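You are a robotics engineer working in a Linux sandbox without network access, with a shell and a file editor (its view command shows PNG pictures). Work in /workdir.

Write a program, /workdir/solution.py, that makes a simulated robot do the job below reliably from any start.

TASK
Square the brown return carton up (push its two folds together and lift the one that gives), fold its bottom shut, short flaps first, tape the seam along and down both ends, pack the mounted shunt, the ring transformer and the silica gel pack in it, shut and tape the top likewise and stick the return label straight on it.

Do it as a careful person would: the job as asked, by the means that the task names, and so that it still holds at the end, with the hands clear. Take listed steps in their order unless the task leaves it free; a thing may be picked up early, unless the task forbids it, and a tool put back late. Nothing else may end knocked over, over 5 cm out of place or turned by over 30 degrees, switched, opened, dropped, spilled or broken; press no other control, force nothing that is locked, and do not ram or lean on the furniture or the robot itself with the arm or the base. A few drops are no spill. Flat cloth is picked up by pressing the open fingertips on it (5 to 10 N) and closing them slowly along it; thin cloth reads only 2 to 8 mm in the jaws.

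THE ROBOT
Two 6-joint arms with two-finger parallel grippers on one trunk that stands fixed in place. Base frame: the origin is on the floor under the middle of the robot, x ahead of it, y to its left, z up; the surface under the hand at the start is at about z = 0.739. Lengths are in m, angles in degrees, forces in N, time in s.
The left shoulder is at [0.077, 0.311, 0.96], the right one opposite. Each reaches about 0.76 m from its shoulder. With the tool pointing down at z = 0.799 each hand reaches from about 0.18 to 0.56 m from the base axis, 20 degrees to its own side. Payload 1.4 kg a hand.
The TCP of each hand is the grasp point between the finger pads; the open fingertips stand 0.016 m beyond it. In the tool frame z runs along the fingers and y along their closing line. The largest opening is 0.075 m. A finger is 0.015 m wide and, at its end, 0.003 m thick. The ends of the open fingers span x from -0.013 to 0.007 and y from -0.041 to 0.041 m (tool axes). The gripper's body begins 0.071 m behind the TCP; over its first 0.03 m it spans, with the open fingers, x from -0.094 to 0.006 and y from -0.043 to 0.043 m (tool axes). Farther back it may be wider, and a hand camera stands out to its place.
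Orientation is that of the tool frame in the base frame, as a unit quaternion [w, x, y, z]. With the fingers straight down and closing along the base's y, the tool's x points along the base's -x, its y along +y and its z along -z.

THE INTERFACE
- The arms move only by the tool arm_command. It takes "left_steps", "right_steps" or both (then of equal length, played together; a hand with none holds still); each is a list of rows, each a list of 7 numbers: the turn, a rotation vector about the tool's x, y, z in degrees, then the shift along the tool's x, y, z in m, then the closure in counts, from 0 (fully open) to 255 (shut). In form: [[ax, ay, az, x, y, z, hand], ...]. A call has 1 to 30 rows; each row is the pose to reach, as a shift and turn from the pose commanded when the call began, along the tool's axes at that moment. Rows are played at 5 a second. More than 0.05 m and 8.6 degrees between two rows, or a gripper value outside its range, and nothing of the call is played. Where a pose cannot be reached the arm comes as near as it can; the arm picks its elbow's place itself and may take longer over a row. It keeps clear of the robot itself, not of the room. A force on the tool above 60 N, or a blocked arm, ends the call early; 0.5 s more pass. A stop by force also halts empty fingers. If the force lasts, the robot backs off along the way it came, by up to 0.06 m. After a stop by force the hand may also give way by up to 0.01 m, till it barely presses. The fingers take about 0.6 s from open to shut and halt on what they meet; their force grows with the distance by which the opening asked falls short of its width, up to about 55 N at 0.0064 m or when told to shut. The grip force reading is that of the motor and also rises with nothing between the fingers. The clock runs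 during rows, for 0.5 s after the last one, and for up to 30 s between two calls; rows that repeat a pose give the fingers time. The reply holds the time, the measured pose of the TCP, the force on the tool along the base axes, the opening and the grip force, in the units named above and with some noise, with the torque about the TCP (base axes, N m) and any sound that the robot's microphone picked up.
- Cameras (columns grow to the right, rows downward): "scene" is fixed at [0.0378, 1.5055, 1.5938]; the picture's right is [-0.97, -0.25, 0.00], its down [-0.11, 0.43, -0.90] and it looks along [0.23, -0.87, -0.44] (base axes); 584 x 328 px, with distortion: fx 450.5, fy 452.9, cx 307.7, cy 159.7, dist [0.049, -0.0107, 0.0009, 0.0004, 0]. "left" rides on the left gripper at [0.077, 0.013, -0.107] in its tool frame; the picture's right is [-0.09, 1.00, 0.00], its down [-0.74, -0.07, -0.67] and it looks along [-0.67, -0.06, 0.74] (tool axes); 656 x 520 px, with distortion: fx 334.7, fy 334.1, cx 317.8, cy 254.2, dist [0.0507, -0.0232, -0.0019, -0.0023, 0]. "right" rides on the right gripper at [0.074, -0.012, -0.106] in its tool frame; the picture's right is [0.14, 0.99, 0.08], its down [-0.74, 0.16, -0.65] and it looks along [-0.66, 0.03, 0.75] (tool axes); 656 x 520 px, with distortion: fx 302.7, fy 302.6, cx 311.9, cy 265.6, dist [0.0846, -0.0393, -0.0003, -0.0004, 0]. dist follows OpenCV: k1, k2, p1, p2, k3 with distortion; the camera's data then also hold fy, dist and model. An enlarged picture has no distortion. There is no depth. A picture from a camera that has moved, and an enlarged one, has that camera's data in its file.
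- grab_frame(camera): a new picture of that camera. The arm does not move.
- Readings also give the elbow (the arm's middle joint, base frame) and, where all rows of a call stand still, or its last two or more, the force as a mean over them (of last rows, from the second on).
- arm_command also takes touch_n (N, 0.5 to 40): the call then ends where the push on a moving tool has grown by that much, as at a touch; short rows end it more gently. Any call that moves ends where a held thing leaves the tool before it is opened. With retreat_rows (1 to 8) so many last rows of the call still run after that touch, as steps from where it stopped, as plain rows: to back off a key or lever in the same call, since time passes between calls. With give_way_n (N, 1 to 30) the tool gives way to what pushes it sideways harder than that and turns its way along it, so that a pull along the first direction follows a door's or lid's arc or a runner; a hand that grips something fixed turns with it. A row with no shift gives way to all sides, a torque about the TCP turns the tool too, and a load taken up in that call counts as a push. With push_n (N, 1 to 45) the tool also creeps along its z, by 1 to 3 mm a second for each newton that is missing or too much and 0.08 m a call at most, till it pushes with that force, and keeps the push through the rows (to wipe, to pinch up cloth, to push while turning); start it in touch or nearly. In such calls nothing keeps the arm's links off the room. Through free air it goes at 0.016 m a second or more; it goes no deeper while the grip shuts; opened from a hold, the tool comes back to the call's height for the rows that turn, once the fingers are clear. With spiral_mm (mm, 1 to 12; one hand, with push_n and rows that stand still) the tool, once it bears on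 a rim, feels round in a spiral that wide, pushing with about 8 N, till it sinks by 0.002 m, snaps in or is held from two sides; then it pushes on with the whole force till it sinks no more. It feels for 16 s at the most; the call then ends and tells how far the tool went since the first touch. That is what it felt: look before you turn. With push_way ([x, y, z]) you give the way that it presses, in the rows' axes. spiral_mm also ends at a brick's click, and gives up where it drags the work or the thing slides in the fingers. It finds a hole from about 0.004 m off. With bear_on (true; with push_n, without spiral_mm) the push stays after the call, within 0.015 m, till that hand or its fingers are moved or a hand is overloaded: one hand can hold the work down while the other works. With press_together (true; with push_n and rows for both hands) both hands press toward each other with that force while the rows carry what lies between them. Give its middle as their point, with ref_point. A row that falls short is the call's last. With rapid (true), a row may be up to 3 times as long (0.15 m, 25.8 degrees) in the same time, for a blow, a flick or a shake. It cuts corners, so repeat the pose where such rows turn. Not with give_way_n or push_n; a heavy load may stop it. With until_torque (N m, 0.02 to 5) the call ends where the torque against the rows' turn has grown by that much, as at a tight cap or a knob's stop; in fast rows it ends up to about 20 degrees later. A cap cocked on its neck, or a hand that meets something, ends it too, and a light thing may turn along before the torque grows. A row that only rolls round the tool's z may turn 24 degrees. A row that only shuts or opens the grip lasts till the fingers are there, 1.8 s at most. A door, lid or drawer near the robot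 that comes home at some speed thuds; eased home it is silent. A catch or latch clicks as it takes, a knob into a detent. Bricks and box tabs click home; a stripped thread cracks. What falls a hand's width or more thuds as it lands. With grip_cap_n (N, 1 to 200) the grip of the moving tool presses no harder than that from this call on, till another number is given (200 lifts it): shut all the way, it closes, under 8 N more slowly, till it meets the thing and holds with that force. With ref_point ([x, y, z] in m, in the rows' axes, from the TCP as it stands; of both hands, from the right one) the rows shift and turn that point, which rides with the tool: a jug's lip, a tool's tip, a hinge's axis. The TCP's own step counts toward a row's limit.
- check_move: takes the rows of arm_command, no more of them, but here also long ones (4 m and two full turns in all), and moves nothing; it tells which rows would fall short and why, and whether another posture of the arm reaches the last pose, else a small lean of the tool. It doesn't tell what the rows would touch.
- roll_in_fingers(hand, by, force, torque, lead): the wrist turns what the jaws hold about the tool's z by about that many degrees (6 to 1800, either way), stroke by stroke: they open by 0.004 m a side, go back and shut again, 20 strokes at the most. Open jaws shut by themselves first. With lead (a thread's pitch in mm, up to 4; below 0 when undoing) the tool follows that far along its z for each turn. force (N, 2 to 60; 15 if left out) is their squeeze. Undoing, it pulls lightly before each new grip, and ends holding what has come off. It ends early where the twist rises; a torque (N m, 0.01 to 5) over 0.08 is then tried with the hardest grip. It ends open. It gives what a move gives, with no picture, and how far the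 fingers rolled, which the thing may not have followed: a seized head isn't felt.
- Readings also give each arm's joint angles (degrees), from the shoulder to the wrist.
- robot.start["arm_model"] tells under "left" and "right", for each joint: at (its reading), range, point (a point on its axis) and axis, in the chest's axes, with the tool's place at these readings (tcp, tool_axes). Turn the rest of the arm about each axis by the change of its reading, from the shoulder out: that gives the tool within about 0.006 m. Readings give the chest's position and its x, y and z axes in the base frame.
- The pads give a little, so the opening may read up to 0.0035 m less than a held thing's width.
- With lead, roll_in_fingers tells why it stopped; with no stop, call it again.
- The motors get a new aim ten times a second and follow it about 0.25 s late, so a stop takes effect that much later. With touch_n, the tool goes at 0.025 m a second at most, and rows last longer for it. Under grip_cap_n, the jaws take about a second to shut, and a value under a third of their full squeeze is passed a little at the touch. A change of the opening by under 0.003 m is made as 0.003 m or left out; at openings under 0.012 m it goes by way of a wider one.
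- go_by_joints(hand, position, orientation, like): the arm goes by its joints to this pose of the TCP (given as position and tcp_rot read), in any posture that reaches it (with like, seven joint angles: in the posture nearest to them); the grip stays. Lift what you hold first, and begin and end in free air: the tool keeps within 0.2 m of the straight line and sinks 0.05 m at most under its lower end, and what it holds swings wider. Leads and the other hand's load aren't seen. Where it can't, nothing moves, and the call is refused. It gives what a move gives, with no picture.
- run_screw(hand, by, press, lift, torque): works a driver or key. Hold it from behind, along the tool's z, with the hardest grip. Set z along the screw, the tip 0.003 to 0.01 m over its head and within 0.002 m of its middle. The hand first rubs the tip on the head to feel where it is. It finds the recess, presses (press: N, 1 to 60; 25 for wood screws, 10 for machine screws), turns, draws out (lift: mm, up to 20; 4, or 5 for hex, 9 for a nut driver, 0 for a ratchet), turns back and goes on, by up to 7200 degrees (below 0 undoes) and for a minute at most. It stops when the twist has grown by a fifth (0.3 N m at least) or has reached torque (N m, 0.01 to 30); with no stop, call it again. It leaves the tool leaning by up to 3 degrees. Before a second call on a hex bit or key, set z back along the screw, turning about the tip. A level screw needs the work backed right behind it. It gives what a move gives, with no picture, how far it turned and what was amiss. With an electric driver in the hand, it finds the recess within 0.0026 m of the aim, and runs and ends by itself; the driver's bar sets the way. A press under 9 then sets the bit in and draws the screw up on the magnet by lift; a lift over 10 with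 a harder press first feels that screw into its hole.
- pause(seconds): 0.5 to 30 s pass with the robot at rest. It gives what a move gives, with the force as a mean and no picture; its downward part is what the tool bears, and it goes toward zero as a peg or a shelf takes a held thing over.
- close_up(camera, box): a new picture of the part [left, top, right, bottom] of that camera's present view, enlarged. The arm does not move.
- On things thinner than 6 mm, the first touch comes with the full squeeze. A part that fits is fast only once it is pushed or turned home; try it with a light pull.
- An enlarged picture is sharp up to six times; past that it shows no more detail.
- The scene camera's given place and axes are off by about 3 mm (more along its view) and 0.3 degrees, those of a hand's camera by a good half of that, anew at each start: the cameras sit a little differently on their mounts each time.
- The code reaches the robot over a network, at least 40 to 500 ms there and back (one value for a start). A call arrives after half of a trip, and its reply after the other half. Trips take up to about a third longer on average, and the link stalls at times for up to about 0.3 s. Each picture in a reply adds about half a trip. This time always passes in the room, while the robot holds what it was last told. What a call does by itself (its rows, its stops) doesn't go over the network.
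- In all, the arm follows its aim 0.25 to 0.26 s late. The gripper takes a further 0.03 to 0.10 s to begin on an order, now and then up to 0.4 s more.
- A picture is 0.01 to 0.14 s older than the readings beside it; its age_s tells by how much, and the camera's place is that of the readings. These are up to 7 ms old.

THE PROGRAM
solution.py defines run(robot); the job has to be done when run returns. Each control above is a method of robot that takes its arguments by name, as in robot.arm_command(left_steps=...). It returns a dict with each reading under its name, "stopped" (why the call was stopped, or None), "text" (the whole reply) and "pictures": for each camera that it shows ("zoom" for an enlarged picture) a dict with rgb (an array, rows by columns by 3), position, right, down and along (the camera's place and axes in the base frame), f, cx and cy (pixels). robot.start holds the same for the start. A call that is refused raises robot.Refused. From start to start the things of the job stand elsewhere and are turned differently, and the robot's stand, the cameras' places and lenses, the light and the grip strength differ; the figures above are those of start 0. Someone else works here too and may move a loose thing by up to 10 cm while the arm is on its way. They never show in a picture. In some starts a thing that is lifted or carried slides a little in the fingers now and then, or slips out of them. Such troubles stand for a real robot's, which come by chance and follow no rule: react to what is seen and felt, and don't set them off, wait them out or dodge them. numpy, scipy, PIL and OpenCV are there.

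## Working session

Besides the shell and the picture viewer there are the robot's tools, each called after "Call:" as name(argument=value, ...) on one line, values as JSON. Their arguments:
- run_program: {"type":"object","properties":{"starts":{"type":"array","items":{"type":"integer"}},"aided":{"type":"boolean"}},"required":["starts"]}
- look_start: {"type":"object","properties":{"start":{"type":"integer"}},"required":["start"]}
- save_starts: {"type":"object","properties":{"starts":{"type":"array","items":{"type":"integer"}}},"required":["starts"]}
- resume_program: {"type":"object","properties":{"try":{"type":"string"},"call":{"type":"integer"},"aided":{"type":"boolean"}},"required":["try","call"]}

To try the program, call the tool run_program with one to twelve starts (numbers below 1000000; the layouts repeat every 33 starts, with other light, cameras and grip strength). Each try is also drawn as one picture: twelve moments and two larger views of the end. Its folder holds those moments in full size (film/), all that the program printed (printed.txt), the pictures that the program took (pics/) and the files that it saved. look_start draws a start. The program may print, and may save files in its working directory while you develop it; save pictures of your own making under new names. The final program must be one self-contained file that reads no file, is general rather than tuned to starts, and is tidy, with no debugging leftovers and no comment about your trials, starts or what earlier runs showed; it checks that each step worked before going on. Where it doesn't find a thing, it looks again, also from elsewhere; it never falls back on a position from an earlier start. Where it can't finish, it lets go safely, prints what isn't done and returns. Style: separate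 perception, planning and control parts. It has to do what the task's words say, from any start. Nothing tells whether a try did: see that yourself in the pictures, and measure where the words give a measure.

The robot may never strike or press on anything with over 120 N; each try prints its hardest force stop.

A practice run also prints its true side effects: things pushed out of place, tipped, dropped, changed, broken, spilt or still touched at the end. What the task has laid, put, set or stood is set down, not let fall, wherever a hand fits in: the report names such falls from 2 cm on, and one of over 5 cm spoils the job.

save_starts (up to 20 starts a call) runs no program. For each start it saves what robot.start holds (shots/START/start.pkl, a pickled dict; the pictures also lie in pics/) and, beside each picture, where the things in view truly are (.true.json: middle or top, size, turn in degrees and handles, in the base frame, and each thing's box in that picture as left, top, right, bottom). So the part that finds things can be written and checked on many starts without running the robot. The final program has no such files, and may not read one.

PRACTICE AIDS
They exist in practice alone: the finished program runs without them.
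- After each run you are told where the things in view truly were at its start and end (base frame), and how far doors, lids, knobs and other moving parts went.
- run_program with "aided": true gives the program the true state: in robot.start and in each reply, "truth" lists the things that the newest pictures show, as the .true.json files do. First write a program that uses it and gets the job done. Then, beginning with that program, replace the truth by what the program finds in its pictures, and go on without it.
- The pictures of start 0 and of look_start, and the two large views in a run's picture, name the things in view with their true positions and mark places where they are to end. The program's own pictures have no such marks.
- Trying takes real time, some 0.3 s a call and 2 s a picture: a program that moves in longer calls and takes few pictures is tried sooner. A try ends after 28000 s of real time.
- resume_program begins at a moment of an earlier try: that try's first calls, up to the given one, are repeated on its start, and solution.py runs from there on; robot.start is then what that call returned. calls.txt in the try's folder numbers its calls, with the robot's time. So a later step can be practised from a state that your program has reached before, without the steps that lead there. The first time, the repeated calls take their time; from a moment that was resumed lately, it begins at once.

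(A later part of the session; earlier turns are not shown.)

Call:
run_program(starts=[67,69,70,71,72,74,75,77,87,90,92,94], aided=true)

```text
start 67: the program ran to its end; ended at 2563 s after 1034 calls; force stops 0; side effects: none; picture: runs/068_start67/film.png
truly, at the start (base frame, m): brown return carton middle [0.495, 0.048, 0.751], turned -122.0 degrees; mounted shunt middle [0.495, 0.327, 0.765], turned -120.0 degrees; brown return carton inside top [0.453, 0.074, 0.827], turned -122.0 degrees; ring transformer middle [0.4, 0.363, 0.766], turned 31.0 degrees; silica gel pack middle [0.637, 0.355, 0.762], turned -104.0 degrees; return label middle [0.45, -0.472, 0.824], turned -136.0 degrees; brown return carton right bottom flap middle [0.321, -0.062, 0.753], turned to -0.0 degrees (shut 90.0, open 0.0); brown return carton back bottom flap middle [0.336, -0.03, 0.76], turned to 0.0 degrees (shut 90.0, open 0.0); brown return carton back wall middle [0.416, -0.079, 0.76], turned to 178.0 degrees (shut 90.0, open 0.0); brown return carton back top flap middle [0.496, -0.129, 0.76], turned to 0.0 degrees (shut 90.0, open 0.0); brown return carton front bottom flap middle [0.415, 0.098, 0.751], turned to 0.0 degrees (shut 90.0, open 0.0); brown return carton left bottom flap middle [0.437, 0.125, 0.757], turned to 0.0 degrees (shut 90.0, open 0.0); red tape gun middle [0.493, -0.31, 0.778], turned 38.0 degrees; brown return carton left wall middle [0.513, 0.078, 0.757], turned to 2.0 degrees (shut 90.0, open 0.0); brown return carton front top flap middle [0.575, -0.001, 0.751], turned to 0.0 degrees (shut 90.0, open 0.0); brown return carton left top flap middle [0.59, 0.031, 0.757], turned to 0.0 degrees (shut 90.0, open 0.0)
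truly, at the end (base frame, m): brown return carton middle [0.421, -0.107, 0.806], turned 148.0 degrees; return label middle [0.451, -0.075, 0.864], turned -124.0 degrees; label feeder middle [0.468, -0.491, 0.786], turned -136.0 degrees; red tape gun middle [0.476, -0.287, 0.778], turned 57.0 degrees; brown return carton front top flap middle [0.441, -0.075, 0.862], turned to 90.3 degrees (shut 90.0, open 0.0); brown return carton left top flap middle [0.52, -0.08, 0.855], turned to 95.1 degrees (shut 90.0, open 0.0); brown return carton right top flap middle [0.396, 0.0, 0.855], turned to 94.5 degrees (shut 90.0, open 0.0); brown return carton right wall middle [0.363, 0.019, 0.806], turned to 87.5 degrees (shut 90.0, open 0.0); brown return carton front bottom flap middle [0.441, -0.075, 0.751], turned to 90.0 degrees (shut 90.0, open 0.0)
truly, parts that move: brown return carton right bottom flap turns from 90 (shut) to 0 (open) degrees: -0 at the start, -0.3 to 153.5 on the way, 89.7 at the end; brown return carton back bottom flap turns from 90 (shut) to 0 (open) degrees: 0 at the start, -5.4 to 90.4 on the way, 90 at the end; brown return carton back wall turns from 90 (shut) to 0 (open) degrees: 178 at the start, 45 to 178 on the way, 92.5 at the end; brown return carton back top flap turns from 90 (shut) to 0 (open) degrees: 0 at the start, -1.5 to 90.4 on the way, 90.4 at the end; brown return carton front bottom flap turns from 90 (shut) to 0 (open) degrees: 0 at the start, -2.9 to 90.4 on the way, 90 at the end; brown return carton left bottom flap turns from 90 (shut) to 0 (open) degrees: 0 at the start, -0.9 to 150.8 on the way, 89.7 at the end; brown return carton left wall turns from 90 (shut) to 0 (open) degrees: 2 at the start, 2 to 135 on the way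, 87.5 at the end; brown return carton front top flap turns from 90 (shut) to 0 (open) degrees: 0 at the start, -2.5 to 90.4 on the way, 90.3 at the end
Trouble while trying to square the carton up: the fingertip does not find the lower flap.
Trouble while trying to square the carton up: the fingertip does not find the lower flap.
Trouble while trying to square the carton up: the fingertip does not find the lower flap.
Trouble while trying to tape the bottom: the tape does not cover the seam.
DONE
real 2872 cpu 126

start 69: the program ran to its end; ended at 1983 s after 850 calls; force stops 0; side effects: none; picture: runs/068_start69/film.png
truly, at the start (base frame, m): brown return carton middle [0.505, 0.269, 0.744], turned -86.0 degrees; mounted shunt middle [0.402, 0.467, 0.758], turned 83.0 degrees; brown return carton inside top [0.456, 0.266, 0.82], turned -86.0 degrees; ring transformer middle [0.269, 0.488, 0.761], turned 110.0 degrees; silica gel pack middle [0.557, 0.468, 0.756], turned 89.0 degrees; return label middle [0.609, -0.329, 0.817], turned -83.0 degrees; brown return carton left bottom flap middle [0.413, 0.298, 0.75], turned to 0.0 degrees (shut 90.0, open 0.0); brown return carton front bottom flap middle [0.412, 0.263, 0.744], turned to 0.0 degrees (shut 90.0, open 0.0); brown return carton right bottom flap middle [0.427, 0.079, 0.746], turned to -0.0 degrees (shut 90.0, open 0.0); brown return carton back bottom flap middle [0.421, 0.114, 0.753], turned to 0.0 degrees (shut 90.0, open 0.0); brown return carton left wall middle [0.503, 0.304, 0.75], turned to 2.0 degrees (shut 90.0, open 0.0); brown return carton back wall middle [0.515, 0.12, 0.753], turned to 178.0 degrees (shut 90.0, open 0.0); red tape gun middle [0.495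, -0.192, 0.771], turned 34.0 degrees; brown return carton left top flap middle [0.593, 0.31, 0.75], turned to 0.0 degrees (shut 90.0, open 0.0); brown return carton front top flap middle [0.599, 0.275, 0.744], turned to 0.0 degrees (shut 90.0, open 0.0); brown return carton back top flap middle [0.608, 0.126, 0.753], turned to 0.0 degrees (shut 90.0, open 0.0)
truly, at the end (base frame, m): brown return carton middle [0.515, 0.089, 0.799], turned -44.0 degrees; brown return carton inside top [0.461, 0.034, 0.75], turned -44.0 degrees; return label middle [0.443, 0.017, 0.857], turned -134.0 degrees; brown return carton left wall middle [0.383, 0.111, 0.799], turned to 87.5 degrees (shut 90.0, open 0.0); brown return carton left top flap middle [0.412, 0.085, 0.849], turned to 93.4 degrees (shut 90.0, open 0.0); red tape gun middle [0.493, -0.189, 0.771], turned 33.0 degrees; brown return carton front top flap middle [0.488, 0.062, 0.855], turned to 90.4 degrees (shut 90.0, open 0.0); brown return carton back wall middle [0.412, -0.025, 0.799], turned to 92.5 degrees (shut 90.0, open 0.0); brown return carton back top flap middle [0.438, 0.003, 0.855], turned to 90.2 degrees (shut 90.0, open 0.0); label feeder middle [0.636, -0.326, 0.779], turned -84.0 degrees
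truly, parts that move: brown return carton left bottom flap turns from 90 (shut) to 0 (open) degrees: 0 at the start, 0 to 151.4 on the way, 89.7 at the end; brown return carton front bottom flap turns from 90 (shut) to 0 (open) degrees: 0 at the start, -2.7 to 90.4 on the way, 90 at the end; brown return carton right bottom flap turns from 90 (shut) to 0 (open) degrees: -0 at the start, -0.2 to 154.3 on the way, 89.7 at the end; brown return carton back bottom flap turns from 90 (shut) to 0 (open) degrees: 0 at the start, -3.9 to 90.4 on the way, 90 at the end; brown return carton left wall turns from 90 (shut) to 0 (open) degrees: 2 at the start, 2 to 135 on the way, 87.5 at the end; brown return carton back wall turns from 90 (shut) to 0 (open) degrees: 178 at the start, 45 to 178 on the way, 92.5 at the end; brown return carton left top flap turns from 90 (shut) to 0 (open) degrees: 0 at the start, -4.6 to 157.6 on the way, 93.4 at the end; brown return carton front top flap turns from 90 (shut) to 0 (open) degrees: 0 at the start, -3.4 to 90.4 on the way, 90.4 at the end
Trouble while trying to square the carton up: the carton did not open.
DONE
real 2433 cpu 121

start 70: the program ran to its end; ended at 2115 s after 940 calls; force stops 0; side effects: none; picture: runs/068_start70/film.png
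truly, at the start (base frame, m): brown return carton middle [0.449, 0.084, 0.747], turned -79.0 degrees; mounted shunt middle [0.529, 0.279, 0.76], turned 79.0 degrees; brown return carton inside top [0.4, 0.074, 0.823], turned -79.0 degrees; ring transformer middle [0.458, 0.356, 0.762], turned 175.0 degrees; silica gel pack middle [0.72, 0.2, 0.759], turned 60.0 degrees; return label middle [0.583, -0.502, 0.82], turned -98.0 degrees; brown return carton back bottom flap middle [0.386, -0.081, 0.756], turned to 0.0 degrees (shut 90.0, open 0.0); brown return carton back wall middle [0.478, -0.063, 0.756], turned to 178.0 degrees (shut 90.0, open 0.0); brown return carton front bottom flap middle [0.357, 0.066, 0.747], turned to 0.0 degrees (shut 90.0, open 0.0); brown return carton left bottom flap middle [0.354, 0.101, 0.753], turned to 0.0 degrees (shut 90.0, open 0.0); red tape gun middle [0.418, -0.289, 0.774], turned 10.0 degrees; brown return carton left wall middle [0.442, 0.119, 0.753], turned to 2.0 degrees (shut 90.0, open 0.0); brown return carton back top flap middle [0.57, -0.044, 0.756], turned to 0.0 degrees (shut 90.0, open 0.0); brown return carton left top flap middle [0.53, 0.136, 0.753], turned to 0.0 degrees (shut 90.0, open 0.0); brown return carton front top flap middle [0.541, 0.103, 0.747], turned to 0.0 degrees (shut 90.0, open 0.0)
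truly, at the end (base frame, m): brown return carton middle [0.418, -0.122, 0.802], turned 152.0 degrees; return label middle [0.432, -0.074, 0.86], turned -118.0 degrees; red tape gun middle [0.416, -0.288, 0.774], turned 10.0 degrees; brown return carton front top flap middle [0.436, -0.088, 0.858], turned to 90.3 degrees (shut 90.0, open 0.0); brown return carton left top flap middle [0.516, -0.088, 0.85], turned to 95.7 degrees (shut 90.0, open 0.0); brown return carton right top flap middle [0.386, -0.017, 0.85], turned to 95.4 degrees (shut 90.0, open 0.0); brown return carton front bottom flap middle [0.436, -0.088, 0.747], turned to 90.0 degrees (shut 90.0, open 0.0); label feeder middle [0.608, -0.505, 0.782], turned -98.0 degrees; brown return carton back top flap middle [0.466, -0.016, 0.858], turned to 90.4 degrees (shut 90.0, open 0.0); brown return carton right wall middle [0.352, 0.0, 0.802], turned to 87.5 degrees (shut 90.0, open 0.0)
truly, parts that move: brown return carton back bottom flap turns from 90 (shut) to 0 (open) degrees: 0 at the start, -5.9 to 90.4 on the way, 90 at the end; brown return carton back wall turns from 90 (shut) to 0 (open) degrees: 178 at the start, 45 to 178 on the way, 92.5 at the end; brown return carton front bottom flap turns from 90 (shut) to 0 (open) degrees: 0 at the start, -3.8 to 90.5 on the way, 90 at the end; brown return carton left bottom flap turns from 90 (shut) to 0 (open) degrees: 0 at the start, 0 to 162.9 on the way, 89.7 at the end; brown return carton left wall turns from 90 (shut) to 0 (open) degrees: 2 at the start, 2 to 135 on the way, 87.5 at the end; brown return carton back top flap turns from 90 (shut) to 0 (open) degrees: 0 at the start, -2.4 to 90.5 on the way, 90.4 at the end; brown return carton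 left top flap turns from 90 (shut) to 0 (open) degrees: 0 at the start, -4.6 to 157.9 on the way, 95.7 at the end; brown return carton front top flap turns from 90 (shut) to 0 (open) degrees: 0 at the start, -2.4 to 90.5 on the way, 90.3 at the end
DONE
real 2458 cpu 129

start 71: the program ran to its end; ended at 2318 s after 1083 calls; force stops 0; side effects: none; picture: runs/068_start71/film.png
truly, at the start (base frame, m): brown return carton middle [0.467, 0.126, 0.744], turned -68.0 degrees; mounted shunt middle [0.417, 0.38, 0.757], turned 33.0 degrees; brown return carton inside top [0.421, 0.107, 0.82], turned -68.0 degrees; ring transformer middle [0.569, 0.372, 0.76], turned -101.0 degrees; silica gel pack middle [0.759, 0.108, 0.755], turned 42.0 degrees; return label middle [0.629, -0.458, 0.817], turned -85.0 degrees; brown return carton left bottom flap middle [0.37, 0.125, 0.75], turned to 0.0 degrees (shut 90.0, open 0.0); brown return carton left wall middle [0.454, 0.158, 0.75], turned to 2.0 degrees (shut 90.0, open 0.0); brown return carton back bottom flap middle [0.435, -0.048, 0.753], turned to 0.0 degrees (shut 90.0, open 0.0); brown return carton front bottom flap middle [0.38, 0.091, 0.744], turned to 0.0 degrees (shut 90.0, open 0.0); brown return carton left top flap middle [0.538, 0.191, 0.75], turned to 0.0 degrees (shut 90.0, open 0.0); brown return carton right bottom flap middle [0.451, -0.08, 0.746], turned to -0.0 degrees (shut 90.0, open 0.0); brown return carton front top flap middle [0.554, 0.16, 0.744], turned to 0.0 degrees (shut 90.0, open 0.0); brown return carton back wall middle [0.522, -0.014, 0.753], turned to 178.0 degrees (shut 90.0, open 0.0); brown return carton back top flap middle [0.609, 0.021, 0.753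], turned to 0.0 degrees (shut 90.0, open 0.0)
truly, at the end (base frame, m): brown return carton middle [0.514, 0.04, 0.799], turned -33.0 degrees; return label middle [0.453, -0.045, 0.857], turned -123.0 degrees; brown return carton back wall middle [0.434, -0.092, 0.799], turned to 92.2 degrees (shut 90.0, open 0.0); brown return carton back top flap middle [0.455, -0.06, 0.855], turned to 90.2 degrees (shut 90.0, open 0.0); brown return carton left wall middle [0.38, 0.035, 0.799], turned to 87.8 degrees (shut 90.0, open 0.0); brown return carton left top flap middle [0.413, 0.016, 0.851], turned to 90.6 degrees (shut 90.0, open 0.0); brown return carton right top flap middle [0.535, -0.067, 0.851], turned to 90.0 degrees (shut 90.0, open 0.0)
truly, parts that move: brown return carton left bottom flap turns from 90 (shut) to 0 (open) degrees: 0 at the start, 0 to 153.8 on the way, 89.7 at the end; brown return carton left wall turns from 90 (shut) to 0 (open) degrees: 2 at the start, 2 to 135 on the way, 87.8 at the end; brown return carton back bottom flap turns from 90 (shut) to 0 (open) degrees: 0 at the start, -5.4 to 90.4 on the way, 90 at the end; brown return carton front bottom flap turns from 90 (shut) to 0 (open) degrees: 0 at the start, -2.7 to 90.4 on the way, 90 at the end; brown return carton left top flap turns from 90 (shut) to 0 (open) degrees: 0 at the start, -4.7 to 153.6 on the way, 90.6 at the end; brown return carton right bottom flap turns from 90 (shut) to 0 (open) degrees: -0 at the start, -0.4 to 155.1 on the way, 89.7 at the end; brown return carton front top flap turns from 90 (shut) to 0 (open) degrees: 0 at the start, -1.5 to 90.3 on the way, 90.3 at the end; brown return carton back wall turns from 90 (shut) to 0 (open) degrees: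 178 at the start, 45 to 178 on the way, 92.2 at the end
Trouble while trying to tape the bottom: the tape does not cover the seam.
Trouble while trying to pack the silica gel pack: a move was stopped: stopped in row 11 (left hand): the held thing left the tool; the commanded pose is now the measured one.
Trouble while trying to fold the short top flaps: the right arm fell short.
Trouble while trying to fold the long top flaps: the carton has moved.
Trouble while trying to fold the long top flaps: the carton has moved.
Trouble while trying to fold the long top flaps: the carton has moved.
Trouble while trying to fold the long top flaps: the carton has moved.
DONE
real 2798 cpu 149

start 72: the program ran to its end; ended at 499 s after 204 calls; force stops 0; side effects: ret carton is still touched; ret carton front bottom is still touched; ret carton back bottom is still touched; picture: runs/068_start72/film.png
truly, at the start (base frame, m): brown return carton middle [0.528, 0.043, 0.746], turned -118.0 degrees; mounted shunt middle [0.541, 0.314, 0.758], turned -90.0 degrees; brown return carton inside top [0.485, 0.066, 0.823], turned -118.0 degrees; ring transformer middle [0.761, 0.179, 0.761], turned -79.0 degrees; silica gel pack middle [0.443, 0.252, 0.758], turned 95.0 degrees; return label middle [0.401, -0.562, 0.819], turned -84.0 degrees; brown return carton right bottom flap middle [0.363, -0.078, 0.748], turned to -0.0 degrees (shut 90.0, open 0.0); brown return carton back bottom flap middle [0.375, -0.046, 0.755], turned to 0.0 degrees (shut 90.0, open 0.0); brown return carton back wall middle [0.458, -0.089, 0.755], turned to 178.0 degrees (shut 90.0, open 0.0); brown return carton back top flap middle [0.541, -0.133, 0.755], turned to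 0.0 degrees (shut 90.0, open 0.0); brown return carton front bottom flap middle [0.446, 0.087, 0.746], turned to 0.0 degrees (shut 90.0, open 0.0); brown return carton left bottom flap middle [0.465, 0.116, 0.752], turned to 0.0 degrees (shut 90.0, open 0.0); brown return carton left wall middle [0.545, 0.074, 0.752], turned to 2.0 degrees (shut 90.0, open 0.0); red tape gun middle [0.495, -0.337, 0.773], turned -24.0 degrees; brown return carton front top flap middle [0.611, -0.001, 0.746], turned to 0.0 degrees (shut 90.0, open 0.0); brown return carton left top flap middle [0.624, 0.032, 0.752], turned to 0.0 degrees (shut 90.0, open 0.0)
truly, at the end (base frame, m): brown return carton middle [0.14, 0.358, 0.961], turned -38.0 degrees; mounted shunt middle [0.541, 0.314, 0.758], turned -90.0 degrees; brown return carton inside top [0.144, 0.355, 1.053], turned -38.0 degrees; ring transformer middle [0.761, 0.179, 0.761], turned -79.0 degrees; silica gel pack middle [0.463, 0.33, 0.758], turned 68.0 degrees; return label middle [0.401, -0.562, 0.819], turned -84.0 degrees; brown return carton back bottom flap middle [0.223, 0.275, 1.103], turned to -13.7 degrees (shut 90.0, open 0.0); brown return carton right bottom flap middle [0.245, 0.216, 1.045], turned to -0.0 degrees (shut 90.0, open 0.0); brown return carton back wall middle [0.265, 0.334, 1.045], turned to 136.6 degrees (shut 90.0, open 0.0); brown return carton right wall middle [0.29, 0.277, 0.996], turned to 43.4 degrees (shut 90.0, open 0.0); brown return carton front bottom flap middle [0.094, 0.295, 1.013], turned to 1.4 degrees (shut 90.0, open 0.0); brown return carton left bottom flap middle [0.071, 0.354, 1.06], turned to -0.6 degrees (shut 90.0, open 0.0); brown return carton back top flap middle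 [0.311, 0.398, 0.995], turned to -0.7 degrees (shut 90.0, open 0.0); brown return carton left wall middle [0.115, 0.415, 1.011], turned to 43.4 degrees (shut 90.0, open 0.0); brown return carton right top flap middle [0.334, 0.338, 0.947], turned to -0.1 degrees (shut 90.0, open 0.0); brown return carton front top flap middle [0.186, 0.422, 0.911], turned to 1.2 degrees (shut 90.0, open 0.0)
truly, parts that move: brown return carton right bottom flap turns from 90 (shut) to 0 (open) degrees: -0 at the start, -0 to -0 on the way, -0 at the end; brown return carton back bottom flap turns from 90 (shut) to 0 (open) degrees: 0 at the start, -37.7 to 3.3 on the way, -13.7 at the end; brown return carton back wall turns from 90 (shut) to 0 (open) degrees: 178 at the start, 45 to 178 on the way, 136.6 at the end; brown return carton back top flap turns from 90 (shut) to 0 (open) degrees: 0 at the start, -0.7 to 0.5 on the way, -0.7 at the end; brown return carton front bottom flap turns from 90 (shut) to 0 (open) degrees: 0 at the start, 0 to 1.7 on the way, 1.4 at the end; brown return carton left bottom flap turns from 90 (shut) to 0 (open) degrees: 0 at the start, -0.6 to 1.6 on the way, -0.6 at the end; brown return carton left wall turns from 90 (shut) to 0 (open) degrees: 2 at the start, 2 to 135 on the way, 43.4 at the end; brown return carton front top flap turns from 90 (shut) to 0 (open) degrees: 0 at the start, 0 to 7.8 on the way, 1.2 at the end
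Trouble while trying to square the carton up: the fingertip does not find the lower flap.
Trouble while trying to fold the short bottom flaps: the carton has moved.
Trouble while trying to fold the short bottom flaps: the carton was not found.
Trouble while trying to fold the short bottom flaps: the left camera cannot get a view.
Trouble while trying to fold the short bottom flaps: the left camera cannot get a view.
Trouble while trying to fold the short bottom flaps: the left camera cannot get a view.
FAILED 2 fold the short bottom flaps
real 513 cpu 54

start 74: the program ran to its end; ended at 2933 s after 1227 calls; force stops 0; side effects: none; picture: runs/068_start74/film.png
truly, at the start (base frame, m): brown return carton middle [0.34, 0.222, 0.748], turned -85.0 degrees; mounted shunt middle [0.295, 0.398, 0.762], turned 98.0 degrees; brown return carton inside top [0.29, 0.218, 0.825], turned -85.0 degrees; ring transformer middle [0.519, 0.259, 0.766], turned 90.0 degrees; silica gel pack middle [0.524, 0.377, 0.76], turned -118.0 degrees; return label middle [0.532, -0.313, 0.822], turned -53.0 degrees; brown return carton back bottom flap middle [0.258, 0.065, 0.757], turned to 0.0 degrees (shut 90.0, open 0.0); brown return carton back wall middle [0.352, 0.073, 0.757], turned to 178.0 degrees (shut 90.0, open 0.0); brown return carton left bottom flap middle [0.247, 0.25, 0.755], turned to 0.0 degrees (shut 90.0, open 0.0); brown return carton left wall middle [0.337, 0.257, 0.755], turned to 2.0 degrees (shut 90.0, open 0.0); brown return carton front bottom flap middle [0.246, 0.215, 0.748], turned to 0.0 degrees (shut 90.0, open 0.0); brown return carton back top flap middle [0.445, 0.08, 0.757], turned to 0.0 degrees (shut 90.0, open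 0.0); brown return carton left top flap middle [0.427, 0.264, 0.755], turned to 0.0 degrees (shut 90.0, open 0.0); brown return carton front top flap middle [0.433, 0.23, 0.748], turned to 0.0 degrees (shut 90.0, open 0.0); red tape gun middle [0.575, -0.104, 0.775], turned 26.0 degrees
truly, at the end (base frame, m): brown return carton middle [0.478, 0.083, 0.804], turned 133.0 degrees; return label middle [0.513, 0.112, 0.861], turned -138.0 degrees; brown return carton right wall middle [0.456, 0.22, 0.804], turned to 87.6 degrees (shut 90.0, open 0.0); brown return carton right top flap middle [0.483, 0.193, 0.852], turned to 95.3 degrees (shut 90.0, open 0.0); brown return carton back top flap middle [0.558, 0.167, 0.859], turned to 90.4 degrees (shut 90.0, open 0.0); brown return carton front top flap middle [0.506, 0.11, 0.859], turned to 90.3 degrees (shut 90.0, open 0.0); brown return carton back wall middle [0.586, 0.193, 0.804], turned to 92.4 degrees (shut 90.0, open 0.0); brown return carton front bottom flap middle [0.506, 0.11, 0.748], turned to 90.0 degrees (shut 90.0, open 0.0)
truly, parts that move: brown return carton back bottom flap turns from 90 (shut) to 0 (open) degrees: 0 at the start, -5.4 to 90.5 on the way, 90 at the end; brown return carton back wall turns from 90 (shut) to 0 (open) degrees: 178 at the start, 45 to 178 on the way, 92.4 at the end; brown return carton left bottom flap turns from 90 (shut) to 0 (open) degrees: 0 at the start, 0 to 162.8 on the way, 89.7 at the end; brown return carton left wall turns from 90 (shut) to 0 (open) degrees: 2 at the start, 2 to 135 on the way, 87.6 at the end; brown return carton front bottom flap turns from 90 (shut) to 0 (open) degrees: 0 at the start, -2.6 to 90.5 on the way, 90 at the end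; brown return carton back top flap turns from 90 (shut) to 0 (open) degrees: 0 at the start, -1.9 to 90.5 on the way, 90.4 at the end; brown return carton left top flap turns from 90 (shut) to 0 (open) degrees: 0 at the start, -4.7 to 151.8 on the way, 90.9 at the end; brown return carton front top flap turns from 90 (shut) to 0 (open) degrees: 0 at the start, -6.2 to 90.4 on the way, 90.3 at the end
Trouble while trying to square the carton up: the carton did not open.
Trouble while trying to square the carton up: the carton did not open.
Trouble while trying to square the carton up: the carton did not open.
Trouble while trying to square the carton up: the carton did not open.
Trouble while trying to tape the bottom: the left arm fell short.
The mounted shunt was set down in the carton, but is not seen clearly there.
Trouble while trying to tape the top: the tape does not cover the seam.
Trouble while trying to tape the top: the tape does not cover the seam.
Trouble while trying to put the tape gun back: the place of the tape gun cannot be reached.
DONE
real 3778 cpu 173

start 75: the program ran to its end; ended at 1711 s after 820 calls; force stops 0; side effects: ret gel was dropped, not set down; picture: runs/068_start75/film.png
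truly, at the start (base frame, m): brown return carton middle [0.489, 0.125, 0.747], turned -80.0 degrees; mounted shunt middle [0.491, 0.417, 0.76], turned -88.0 degrees; brown return carton inside top [0.441, 0.117, 0.824], turned -80.0 degrees; ring transformer middle [0.707, 0.185, 0.764], turned -98.0 degrees; silica gel pack middle [0.705, 0.329, 0.761], turned 49.0 degrees; return label middle [0.583, -0.429, 0.821], turned -127.0 degrees; brown return carton left bottom flap middle [0.395, 0.145, 0.754], turned to 0.0 degrees (shut 90.0, open 0.0); brown return carton left wall middle [0.483, 0.16, 0.754], turned to 2.0 degrees (shut 90.0, open 0.0); brown return carton front bottom flap middle [0.397, 0.109, 0.747], turned to 0.0 degrees (shut 90.0, open 0.0); brown return carton back bottom flap middle [0.423, -0.038, 0.757], turned to 0.0 degrees (shut 90.0, open 0.0); brown return carton right bottom flap middle [0.433, -0.072, 0.75], turned to -0.0 degrees (shut 90.0, open 0.0); brown return carton left top flap middle [0.572, 0.175, 0.754], turned to 0.0 degrees (shut 90.0, open 0.0); brown return carton front top flap middle [0.582, 0.142, 0.747], turned to 0.0 degrees (shut 90.0, open 0.0); brown return carton back wall middle [0.515, -0.022, 0.757], turned to 178.0 degrees (shut 90.0, open 0.0); brown return carton back top flap middle [0.608, -0.006, 0.757], turned to 0.0 degrees (shut 90.0, open 0.0)
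truly, at the end (base frame, m): brown return carton middle [0.427, -0.101, 0.803], turned 153.0 degrees; silica gel pack middle [0.378, 0.176, 0.761], turned -38.0 degrees; return label middle [0.583, -0.429, 0.821], turned -127.0 degrees; brown return carton front top flap middle [0.445, -0.067, 0.859], turned to 90.3 degrees (shut 90.0, open 0.0); label feeder middle [0.603, -0.445, 0.783], turned -127.0 degrees; brown return carton right top flap middle [0.395, 0.004, 0.852], turned to 93.7 degrees (shut 90.0, open 0.0); brown return carton right wall middle [0.361, 0.02, 0.803], turned to 87.5 degrees (shut 90.0, open 0.0); brown return carton left top flap middle [0.525, -0.066, 0.853], turned to 92.7 degrees (shut 90.0, open 0.0); red tape gun middle [0.595, -0.269, 0.775], turned -15.0 degrees
truly, parts that move: brown return carton left bottom flap turns from 90 (shut) to 0 (open) degrees: 0 at the start, 0 to 160.1 on the way, 89.7 at the end; brown return carton left wall turns from 90 (shut) to 0 (open) degrees: 2 at the start, 2 to 135 on the way, 87.5 at the end; brown return carton front bottom flap turns from 90 (shut) to 0 (open) degrees: 0 at the start, -2.9 to 90.4 on the way, 90 at the end; brown return carton back bottom flap turns from 90 (shut) to 0 (open) degrees: 0 at the start, -4.3 to 90.4 on the way, 90 at the end; brown return carton right bottom flap turns from 90 (shut) to 0 (open) degrees: -0 at the start, -0.4 to 152.8 on the way, 89.7 at the end; brown return carton left top flap turns from 90 (shut) to 0 (open) degrees: 0 at the start, -4.2 to 153.7 on the way, 92.7 at the end; brown return carton front top flap turns from 90 (shut) to 0 (open) degrees: 0 at the start, -2.8 to 90.4 on the way, 90.3 at the end; brown return carton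 back wall turns from 90 (shut) to 0 (open) degrees: 178 at the start, 45 to 178 on the way, 92.5 at the end
Trouble while trying to pack the silica gel pack: the left arm fell short.
Trouble while trying to pack the silica gel pack: the left arm fell short.
Trouble while trying to pack the silica gel pack: a pose is out of the left arm's reach.
Trouble while trying to pack the silica gel pack: a pose is out of the left arm's reach.
Trouble while trying to pack the silica gel pack: a pose is out of the left arm's reach.
FAILED 8 pack the silica gel pack
Trouble while trying to let go: a pose is out of the left arm's reach.
Trouble while trying to let go: a pose is out of the left arm's reach.
Trouble while trying to let go: a pose is out of the left arm's reach.
Trouble while trying to let go: a pose is out of the left arm's reach.
Trouble while trying to let go: a pose is out of the left arm's reach.
DONE
real 2101 cpu 109

start 77: the program ran to its end; ended at 2078 s after 856 calls; force stops 0; side effects: none; picture: runs/068_start77/film.png
truly, at the start (base frame, m): mounted shunt middle [0.533, 0.412, 0.755], turned -20.0 degrees; brown return carton inside top [0.483, 0.147, 0.819], turned -158.0 degrees; ring transformer middle [0.372, 0.331, 0.759], turned -128.0 degrees; silica gel pack middle [0.638, 0.33, 0.755], turned -95.0 degrees; return label middle [0.421, -0.411, 0.816], turned -123.0 degrees; brown return carton right wall middle [0.331, 0.03, 0.745], turned to 2.0 degrees (shut 90.0, open 0.0); brown return carton right top flap middle [0.365, -0.053, 0.745], turned to -0.0 degrees (shut 90.0, open 0.0); brown return carton back wall middle [0.364, 0.044, 0.752], turned to 178.0 degrees (shut 90.0, open 0.0); brown return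 carton back top flap middle [0.399, -0.043, 0.752], turned to 0.0 degrees (shut 90.0, open 0.0); brown return carton right bottom flap middle [0.297, 0.113, 0.745], turned to -0.0 degrees (shut 90.0, open 0.0); brown return carton back bottom flap middle [0.328, 0.13, 0.752], turned to 0.0 degrees (shut 90.0, open 0.0); red tape gun middle [0.42, -0.24, 0.77], turned -21.0 degrees; brown return carton front top flap middle [0.538, 0.014, 0.743], turned to 0.0 degrees (shut 90.0, open 0.0); brown return carton front bottom flap middle [0.466, 0.188, 0.743], turned to 0.0 degrees (shut 90.0, open 0.0); brown return carton left wall middle [0.535, 0.114, 0.749], turned to 2.0 degrees (shut 90.0, open 0.0); brown return carton left top flap middle [0.569, 0.031, 0.749], turned to 0.0 degrees (shut 90.0, open 0.0)
truly, at the end (base frame, m): brown return carton middle [0.408, -0.07, 0.798], turned 147.0 degrees; return label middle [0.432, -0.033, 0.856], turned -124.0 degrees; label feeder middle [0.443, -0.425, 0.778], turned -123.0 degrees; red tape gun middle [0.409, -0.239, 0.77], turned -21.0 degrees; brown return carton right top flap middle [0.386, 0.037, 0.849], turned to 91.6 degrees (shut 90.0, open 0.0); brown return carton right wall middle [0.353, 0.057, 0.798], turned to 87.5 degrees (shut 90.0, open 0.0); brown return carton front top flap middle [0.428, -0.038, 0.854], turned to 90.2 degrees (shut 90.0, open 0.0); brown return carton back top flap middle [0.465, 0.03, 0.854], turned to 90.3 degrees (shut 90.0, open 0.0); brown return carton left top flap middle [0.508, -0.046, 0.849], turned to 91.1 degrees (shut 90.0, open 0.0)
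truly, parts that move: brown return carton right wall turns from 90 (shut) to 0 (open) degrees: 2 at the start, 2 to 135 on the way, 87.5 at the end; brown return carton right top flap turns from 90 (shut) to 0 (open) degrees: -0 at the start, -0 to 154.3 on the way, 91.6 at the end; brown return carton back wall turns from 90 (shut) to 0 (open) degrees: 178 at the start, 45 to 178 on the way, 92.5 at the end; brown return carton back top flap turns from 90 (shut) to 0 (open) degrees: 0 at the start, -2.7 to 90.4 on the way, 90.3 at the end; brown return carton right bottom flap turns from 90 (shut) to 0 (open) degrees: -0 at the start, -0.5 to 153.4 on the way, 89.7 at the end; brown return carton back bottom flap turns from 90 (shut) to 0 (open) degrees: 0 at the start, -6 to 90.4 on the way, 90 at the end; brown return carton front top flap turns from 90 (shut) to 0 (open) degrees: 0 at the start, -2.7 to 90.3 on the way, 90.2 at the end; brown return carton front bottom flap turns from 90 (shut) to 0 (open) degrees: 0 at the start, -2.7 to 90.4 on the way, 90 at the end
Trouble while trying to pack the mounted shunt: the mounted shunt is not in the hand.
DONE
real 2446 cpu 128

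start 87: the program ran to its end; ended at 1867 s after 871 calls; force stops 0; side effects: ret ring was dropped, not set down; picture: runs/068_start87/film.png
truly, at the start (base frame, m): brown return carton middle [0.49, 0.09, 0.751], turned -118.0 degrees; mounted shunt middle [0.477, 0.356, 0.764], turned 151.0 degrees; brown return carton inside top [0.446, 0.113, 0.827], turned -118.0 degrees; ring transformer middle [0.376, 0.284, 0.766], turned 3.0 degrees; silica gel pack middle [0.693, 0.295, 0.763], turned 164.0 degrees; return label middle [0.369, -0.491, 0.824], turned -72.0 degrees; brown return carton back bottom flap middle [0.337, 0.001, 0.76], turned to 0.0 degrees (shut 90.0, open 0.0); brown return carton left bottom flap middle [0.427, 0.163, 0.757], turned to 0.0 degrees (shut 90.0, open 0.0); brown return carton front bottom flap middle [0.407, 0.134, 0.751], turned to 0.0 degrees (shut 90.0, open 0.0); brown return carton back wall middle [0.42, -0.043, 0.76], turned to 178.0 degrees (shut 90.0, open 0.0); brown return carton left wall middle [0.506, 0.121, 0.757], turned to 2.0 degrees (shut 90.0, open 0.0); brown return carton back top flap middle [0.504, -0.086, 0.76], turned to 0.0 degrees (shut 90.0, open 0.0); brown return carton left top flap middle [0.586, 0.079, 0.757], turned to 0.0 degrees (shut 90.0, open 0.0); brown return carton front top flap middle [0.573, 0.047, 0.751], turned to 0.0 degrees (shut 90.0, open 0.0); red tape gun middle [0.422, -0.303, 0.778], turned 8.0 degrees
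truly, at the end (base frame, m): brown return carton middle [0.491, 0.025, 0.806], turned -28.0 degrees; return label middle [0.441, -0.074, 0.864], turned 61.0 degrees; label feeder middle [0.394, -0.483, 0.786], turned -72.0 degrees; red tape gun middle [0.419, -0.302, 0.778], turned 5.0 degrees; brown return carton back wall middle [0.425, -0.114, 0.806], turned to 92.5 degrees (shut 90.0, open 0.0); brown return carton back top flap middle [0.443, -0.08, 0.862], turned to 90.3 degrees (shut 90.0, open 0.0); brown return carton left top flap middle [0.393, -0.009, 0.854], turned to 95.6 degrees (shut 90.0, open 0.0); brown return carton right top flap middle [0.523, -0.08, 0.854], turned to 96.1 degrees (shut 90.0, open 0.0); brown return carton back bottom flap middle [0.443, -0.08, 0.751], turned to 90.0 degrees (shut 90.0, open 0.0); brown return carton left wall middle [0.359, 0.007, 0.806], turned to 87.5 degrees (shut 90.0, open 0.0)
truly, parts that move: brown return carton back bottom flap turns from 90 (shut) to 0 (open) degrees: 0 at the start, -4.8 to 90.4 on the way, 90 at the end; brown return carton left bottom flap turns from 90 (shut) to 0 (open) degrees: 0 at the start, 0 to 152.1 on the way, 89.7 at the end; brown return carton front bottom flap turns from 90 (shut) to 0 (open) degrees: 0 at the start, -2.8 to 90.3 on the way, 90 at the end; brown return carton back wall turns from 90 (shut) to 0 (open) degrees: 178 at the start, 45 to 178 on the way, 92.5 at the end; brown return carton left wall turns from 90 (shut) to 0 (open) degrees: 2 at the start, 2 to 135 on the way, 87.5 at the end; brown return carton back top flap turns from 90 (shut) to 0 (open) degrees: 0 at the start, -2 to 90.5 on the way, 90.3 at the end; brown return carton left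 top flap turns from 90 (shut) to 0 (open) degrees: 0 at the start, -4.6 to 162.3 on the way, 95.6 at the end; brown return carton front top flap turns from 90 (shut) to 0 (open) degrees: 0 at the start, -1.4 to 90.5 on the way, 90.4 at the end
Trouble while trying to square the carton up: the fingertip does not find the lower flap.
Trouble while trying to pack the ring transformer: the left arm fell short.
Trouble while trying to pack the ring transformer: the left arm fell short.
Trouble while trying to pack the ring transformer: a pose is out of the left arm's reach.
Trouble while trying to pack the ring transformer: a pose is out of the left arm's reach.
Trouble while trying to pack the ring transformer: a pose is out of the left arm's reach.
FAILED 7 pack the ring transformer
Trouble while trying to let go: a pose is out of the left arm's reach.
Trouble while trying to let go: a pose is out of the left arm's reach.
Trouble while trying to let go: a pose is out of the left arm's reach.
Trouble while trying to let go: a pose is out of the left arm's reach.
Trouble while trying to let go: a pose is out of the left arm's reach.
DONE
real 2222 cpu 125

start 90: the program ran to its end; ended at 2834 s after 1112 calls; force stops 0; side effects: none; picture: runs/068_start90/film.png
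truly, at the start (base frame, m): brown return carton middle [0.417, 0.166, 0.743], turned -84.0 degrees; mounted shunt middle [0.405, 0.328, 0.756], turned 6.0 degrees; brown return carton inside top [0.368, 0.161, 0.82], turned -84.0 degrees; ring transformer middle [0.538, 0.474, 0.759], turned -177.0 degrees; silica gel pack middle [0.309, 0.492, 0.756], turned -82.0 degrees; return label middle [0.574, -0.335, 0.817], turned -84.0 degrees; brown return carton back bottom flap middle [0.339, 0.007, 0.752], turned to 0.0 degrees (shut 90.0, open 0.0); brown return carton front bottom flap middle [0.324, 0.157, 0.743], turned to 0.0 degrees (shut 90.0, open 0.0); brown return carton back wall middle [0.433, 0.017, 0.752], turned to 178.0 degrees (shut 90.0, open 0.0); brown return carton left bottom flap middle [0.324, 0.192, 0.75], turned to 0.0 degrees (shut 90.0, open 0.0); brown return carton left wall middle [0.414, 0.201, 0.75], turned to 2.0 degrees (shut 90.0, open 0.0); brown return carton back top flap middle [0.526, 0.027, 0.752], turned to 0.0 degrees (shut 90.0, open 0.0); red tape gun middle [0.461, -0.202, 0.771], turned 20.0 degrees; brown return carton front top flap middle [0.511, 0.176, 0.743], turned to 0.0 degrees (shut 90.0, open 0.0); brown return carton left top flap middle [0.503, 0.21, 0.75], turned to 0.0 degrees (shut 90.0, open 0.0)
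truly, at the end (base frame, m): brown return carton middle [0.43, -0.111, 0.799], turned 152.0 degrees; ring transformer middle [0.546, 0.463, 0.759], turned -172.0 degrees; return label middle [0.449, -0.063, 0.856], turned -119.0 degrees; brown return carton right top flap middle [0.399, -0.006, 0.85], turned to 91.5 degrees (shut 90.0, open 0.0); brown return carton back top flap middle [0.478, -0.006, 0.854], turned to 90.3 degrees (shut 90.0, open 0.0); brown return carton back wall middle [0.496, 0.028, 0.799], turned to 92.6 degrees (shut 90.0, open 0.0); brown return carton front top flap middle [0.448, -0.077, 0.854], turned to 90.3 degrees (shut 90.0, open 0.0); brown return carton right wall middle [0.364, 0.011, 0.799], turned to 87.4 degrees (shut 90.0, open 0.0); red tape gun middle [0.349, -0.241, 0.771], turned 171.0 degrees; brown return carton left top flap middle [0.527, -0.078, 0.846], turned to 97.9 degrees (shut 90.0, open 0.0); brown return carton back bottom flap middle [0.478, -0.006, 0.743], turned to 90.0 degrees (shut 90.0, open 0.0); brown return carton front bottom flap middle [0.448, -0.077, 0.743], turned to 90.0 degrees (shut 90.0, open 0.0); brown return carton left wall middle [0.562, -0.094, 0.799], turned to 87.4 degrees (shut 90.0, open 0.0); label feeder middle [0.6, -0.333, 0.779], turned -84.0 degrees; leaflet middle [0.811, 0.136, 0.874], turned -84.0 degrees
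truly, parts that move: brown return carton back bottom flap turns from 90 (shut) to 0 (open) degrees: 0 at the start, -4.6 to 90.5 on the way, 90 at the end; brown return carton front bottom flap turns from 90 (shut) to 0 (open) degrees: 0 at the start, -2.8 to 90.5 on the way, 90 at the end; brown return carton back wall turns from 90 (shut) to 0 (open) degrees: 178 at the start, 45 to 178 on the way, 92.6 at the end; brown return carton left bottom flap turns from 90 (shut) to 0 (open) degrees: 0 at the start, 0 to 163.5 on the way, 89.7 at the end; brown return carton left wall turns from 90 (shut) to 0 (open) degrees: 2 at the start, 2 to 135 on the way, 87.4 at the end; brown return carton back top flap turns from 90 (shut) to 0 (open) degrees: 0 at the start, -1.7 to 90.4 on the way, 90.3 at the end; brown return carton front top flap turns from 90 (shut) to 0 (open) degrees: 0 at the start, -2.6 to 90.5 on the way, 90.3 at the end; brown return carton left top flap turns from 90 (shut) to 0 (open) degrees: 0 at the start, -4.3 to 165.3 on the way, 97.9 at the end
Trouble while trying to square the carton up: the flat carton does not slide into place.
Trouble while trying to pack the ring transformer: a move was stopped: stopped in row 2 (left hand): the arm was blocked (forearm on something outside); the commanded pose is now the measured one.
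Trouble while trying to pack the ring transformer: a move was stopped: stopped in row 2 (left hand): the arm was blocked (forearm on something outside); the commanded pose is now the measured one.
Trouble while trying to pack the ring transformer: a move was stopped: stopped in row 2 (left hand): the arm was blocked (forearm on something outside); the commanded pose is now the measured one.
Trouble while trying to pack the ring transformer: a move was stopped: stopped in row 2 (left hand): the arm was blocked (forearm on something outside); the commanded pose is now the measured one.
Trouble while trying to pack the ring transformer: a move was stopped: stopped in row 2 (left hand): the arm was blocked (forearm on something outside); the commanded pose is now the measured one.
FAILED 7 pack the ring transformer
Trouble while trying to put the tape gun back: the place of the tape gun cannot be reached.
Trouble while trying to put the tape gun back: the place of the tape gun cannot be reached.
Trouble while trying to put the tape gun back: the place of the tape gun cannot be reached.
Trouble while trying to put the tape gun back: the place of the tape gun cannot be reached.
Trouble while trying to put the tape gun back: the place of the tape gun cannot be reached.
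FAILED 13 put the tape gun back
real 3171 cpu 169

start 92: the program ran to its end; ended at 2177 s after 911 calls; force stops 0; side effects: none; picture: runs/068_start92/film.png
truly, at the start (base frame, m): brown return carton middle [0.465, 0.173, 0.732], turned -104.0 degrees; mounted shunt middle [0.493, 0.56, 0.745], turned -152.0 degrees; brown return carton inside top [0.417, 0.185, 0.809], turned -104.0 degrees; ring transformer middle [0.456, 0.351, 0.75], turned 176.0 degrees; silica gel pack middle [0.65, 0.322, 0.744], turned 1.0 degrees; return label middle [0.511, -0.42, 0.806], turned -72.0 degrees; brown return carton back bottom flap middle [0.337, 0.051, 0.741], turned to 0.0 degrees (shut 90.0, open 0.0); brown return carton right bottom flap middle [0.332, 0.016, 0.735], turned to -0.0 degrees (shut 90.0, open 0.0); brown return carton left bottom flap middle [0.386, 0.229, 0.739], turned to 0.0 degrees (shut 90.0, open 0.0); brown return carton front bottom flap middle [0.374, 0.196, 0.732], turned to 0.0 degrees (shut 90.0, open 0.0); brown return carton back wall middle [0.428, 0.028, 0.741], turned to 178.0 degrees (shut 90.0, open 0.0); brown return carton left wall middle [0.474, 0.207, 0.739], turned to 2.0 degrees (shut 90.0, open 0.0); brown return carton back top flap middle [0.519, 0.005, 0.741], turned to 0.0 degrees (shut 90.0, open 0.0); brown return carton left top flap middle [0.561, 0.185, 0.739], turned to 0.0 degrees (shut 90.0, open 0.0); brown return carton front top flap middle [0.556, 0.15, 0.732], turned to 0.0 degrees (shut 90.0, open 0.0); red tape gun middle [0.552, -0.241, 0.759], turned -5.0 degrees
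truly, at the end (base frame, m): brown return carton middle [0.497, 0.07, 0.788], turned -33.0 degrees; return label middle [0.435, -0.022, 0.845], turned 58.0 degrees; label feeder middle [0.536, -0.412, 0.768], turned -72.0 degrees; brown return carton left top flap middle [0.397, 0.044, 0.835], turned to 97.2 degrees (shut 90.0, open 0.0); brown return carton left wall middle [0.364, 0.063, 0.788], turned to 87.4 degrees (shut 90.0, open 0.0); brown return carton back wall middle [0.42, -0.063, 0.788], turned to 92.6 degrees (shut 90.0, open 0.0); brown return carton back top flap middle [0.441, -0.031, 0.843], turned to 90.3 degrees (shut 90.0, open 0.0); red tape gun middle [0.551, -0.24, 0.759], turned -6.0 degrees; brown return carton front top flap middle [0.477, 0.038, 0.843], turned to 90.4 degrees (shut 90.0, open 0.0)
truly, parts that move: brown return carton back bottom flap turns from 90 (shut) to 0 (open) degrees: 0 at the start, -5.9 to 90.4 on the way, 90 at the end; brown return carton right bottom flap turns from 90 (shut) to 0 (open) degrees: -0 at the start, -0.2 to 154.9 on the way, 89.7 at the end; brown return carton left bottom flap turns from 90 (shut) to 0 (open) degrees: 0 at the start, -0.4 to 162.2 on the way, 89.7 at the end; brown return carton front bottom flap turns from 90 (shut) to 0 (open) degrees: 0 at the start, -3 to 90.5 on the way, 90 at the end; brown return carton back wall turns from 90 (shut) to 0 (open) degrees: 178 at the start, 45 to 178 on the way, 92.6 at the end; brown return carton left wall turns from 90 (shut) to 0 (open) degrees: 2 at the start, 2 to 135 on the way, 87.4 at the end; brown return carton back top flap turns from 90 (shut) to 0 (open) degrees: 0 at the start, -2.4 to 90.4 on the way, 90.3 at the end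; brown return carton left top flap turns from 90 (shut) to 0 (open) degrees: 0 at the start, -4.6 to 163.9 on the way, 97.2 at the end
Trouble while trying to square the carton up: the fingertip does not find the lower flap.
The mounted shunt was set down in the carton, but is not seen clearly there.
Trouble while trying to pack the ring transformer: a move was stopped: stopped in row 2 (left hand): the arm was blocked (forearm on something outside); the commanded pose is now the measured one.
DONE
real 2498 cpu 124

start 94: the program ran to its end; ended at 2316 s after 985 calls; force stops 0; side effects: none; picture: runs/068_start94/film.png
truly, at the start (base frame, m): brown return carton middle [0.458, 0.25, 0.733], turned -81.0 degrees; mounted shunt middle [0.659, 0.234, 0.746], turned 40.0 degrees; brown return carton inside top [0.409, 0.242, 0.81], turned -81.0 degrees; ring transformer middle [0.398, 0.591, 0.75], turned 90.0 degrees; silica gel pack middle [0.351, 0.421, 0.746], turned 126.0 degrees; brown return carton back bottom flap middle [0.389, 0.087, 0.742], turned to 0.0 degrees (shut 90.0, open 0.0); brown return carton right bottom flap middle [0.398, 0.053, 0.736], turned to -0.0 degrees (shut 90.0, open 0.0); brown return carton left bottom flap middle [0.363, 0.27, 0.74], turned to 0.0 degrees (shut 90.0, open 0.0); brown return carton back wall middle [0.481, 0.102, 0.742], turned to 178.0 degrees (shut 90.0, open 0.0); brown return carton left wall middle [0.452, 0.285, 0.74], turned to 2.0 degrees (shut 90.0, open 0.0); brown return carton right wall middle [0.487, 0.067, 0.736], turned to 2.0 degrees (shut 90.0, open 0.0); brown return carton front bottom flap middle [0.365, 0.235, 0.733], turned to 0.0 degrees (shut 90.0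, open 0.0); brown return carton left top flap middle [0.541, 0.299, 0.74], turned to 0.0 degrees (shut 90.0, open 0.0); red tape gun middle [0.527, -0.103, 0.761], turned 8.0 degrees; brown return carton front top flap middle [0.55, 0.265, 0.733], turned to 0.0 degrees (shut 90.0, open 0.0); brown return carton back top flap middle [0.574, 0.116, 0.742], turned to 0.0 degrees (shut 90.0, open 0.0)
truly, at the end (base frame, m): brown return carton middle [0.49, 0.139, 0.789], turned -40.0 degrees; return label middle [0.422, 0.06, 0.847], turned -131.0 degrees; brown return carton left top flap middle [0.388, 0.126, 0.838], turned to 94.0 degrees (shut 90.0, open 0.0); brown return carton left wall middle [0.357, 0.149, 0.789], turned to 87.5 degrees (shut 90.0, open 0.0); brown return carton front top flap middle [0.466, 0.11, 0.844], turned to 90.3 degrees (shut 90.0, open 0.0); brown return carton back top flap middle [0.421, 0.046, 0.845], turned to 90.2 degrees (shut 90.0, open 0.0)
truly, parts that move: brown return carton back bottom flap turns from 90 (shut) to 0 (open) degrees: 0 at the start, -4.5 to 90.4 on the way, 90 at the end; brown return carton right bottom flap turns from 90 (shut) to 0 (open) degrees: -0 at the start, -0.6 to 156.5 on the way, 89.7 at the end; brown return carton left bottom flap turns from 90 (shut) to 0 (open) degrees: 0 at the start, -0.7 to 162.1 on the way, 89.7 at the end; brown return carton back wall turns from 90 (shut) to 0 (open) degrees: 178 at the start, 45 to 178 on the way, 92.5 at the end; brown return carton left wall turns from 90 (shut) to 0 (open) degrees: 2 at the start, 2 to 135 on the way, 87.5 at the end; brown return carton right wall turns from 90 (shut) to 0 (open) degrees: 2 at the start, 2 to 135 on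 the way, 87.5 at the end; brown return carton front bottom flap turns from 90 (shut) to 0 (open) degrees: 0 at the start, -2.8 to 90.5 on the way, 90 at the end; brown return carton left top flap turns from 90 (shut) to 0 (open) degrees: 0 at the start, -4.6 to 158.9 on the way, 94 at the end
Trouble while trying to square the carton up: the fingertip does not find the lower flap.
Trouble while trying to fold the short top flaps: the right arm fell short.
Trouble while trying to fold the short top flaps: the right arm fell short.
DONE
real 2724 cpu 137
```

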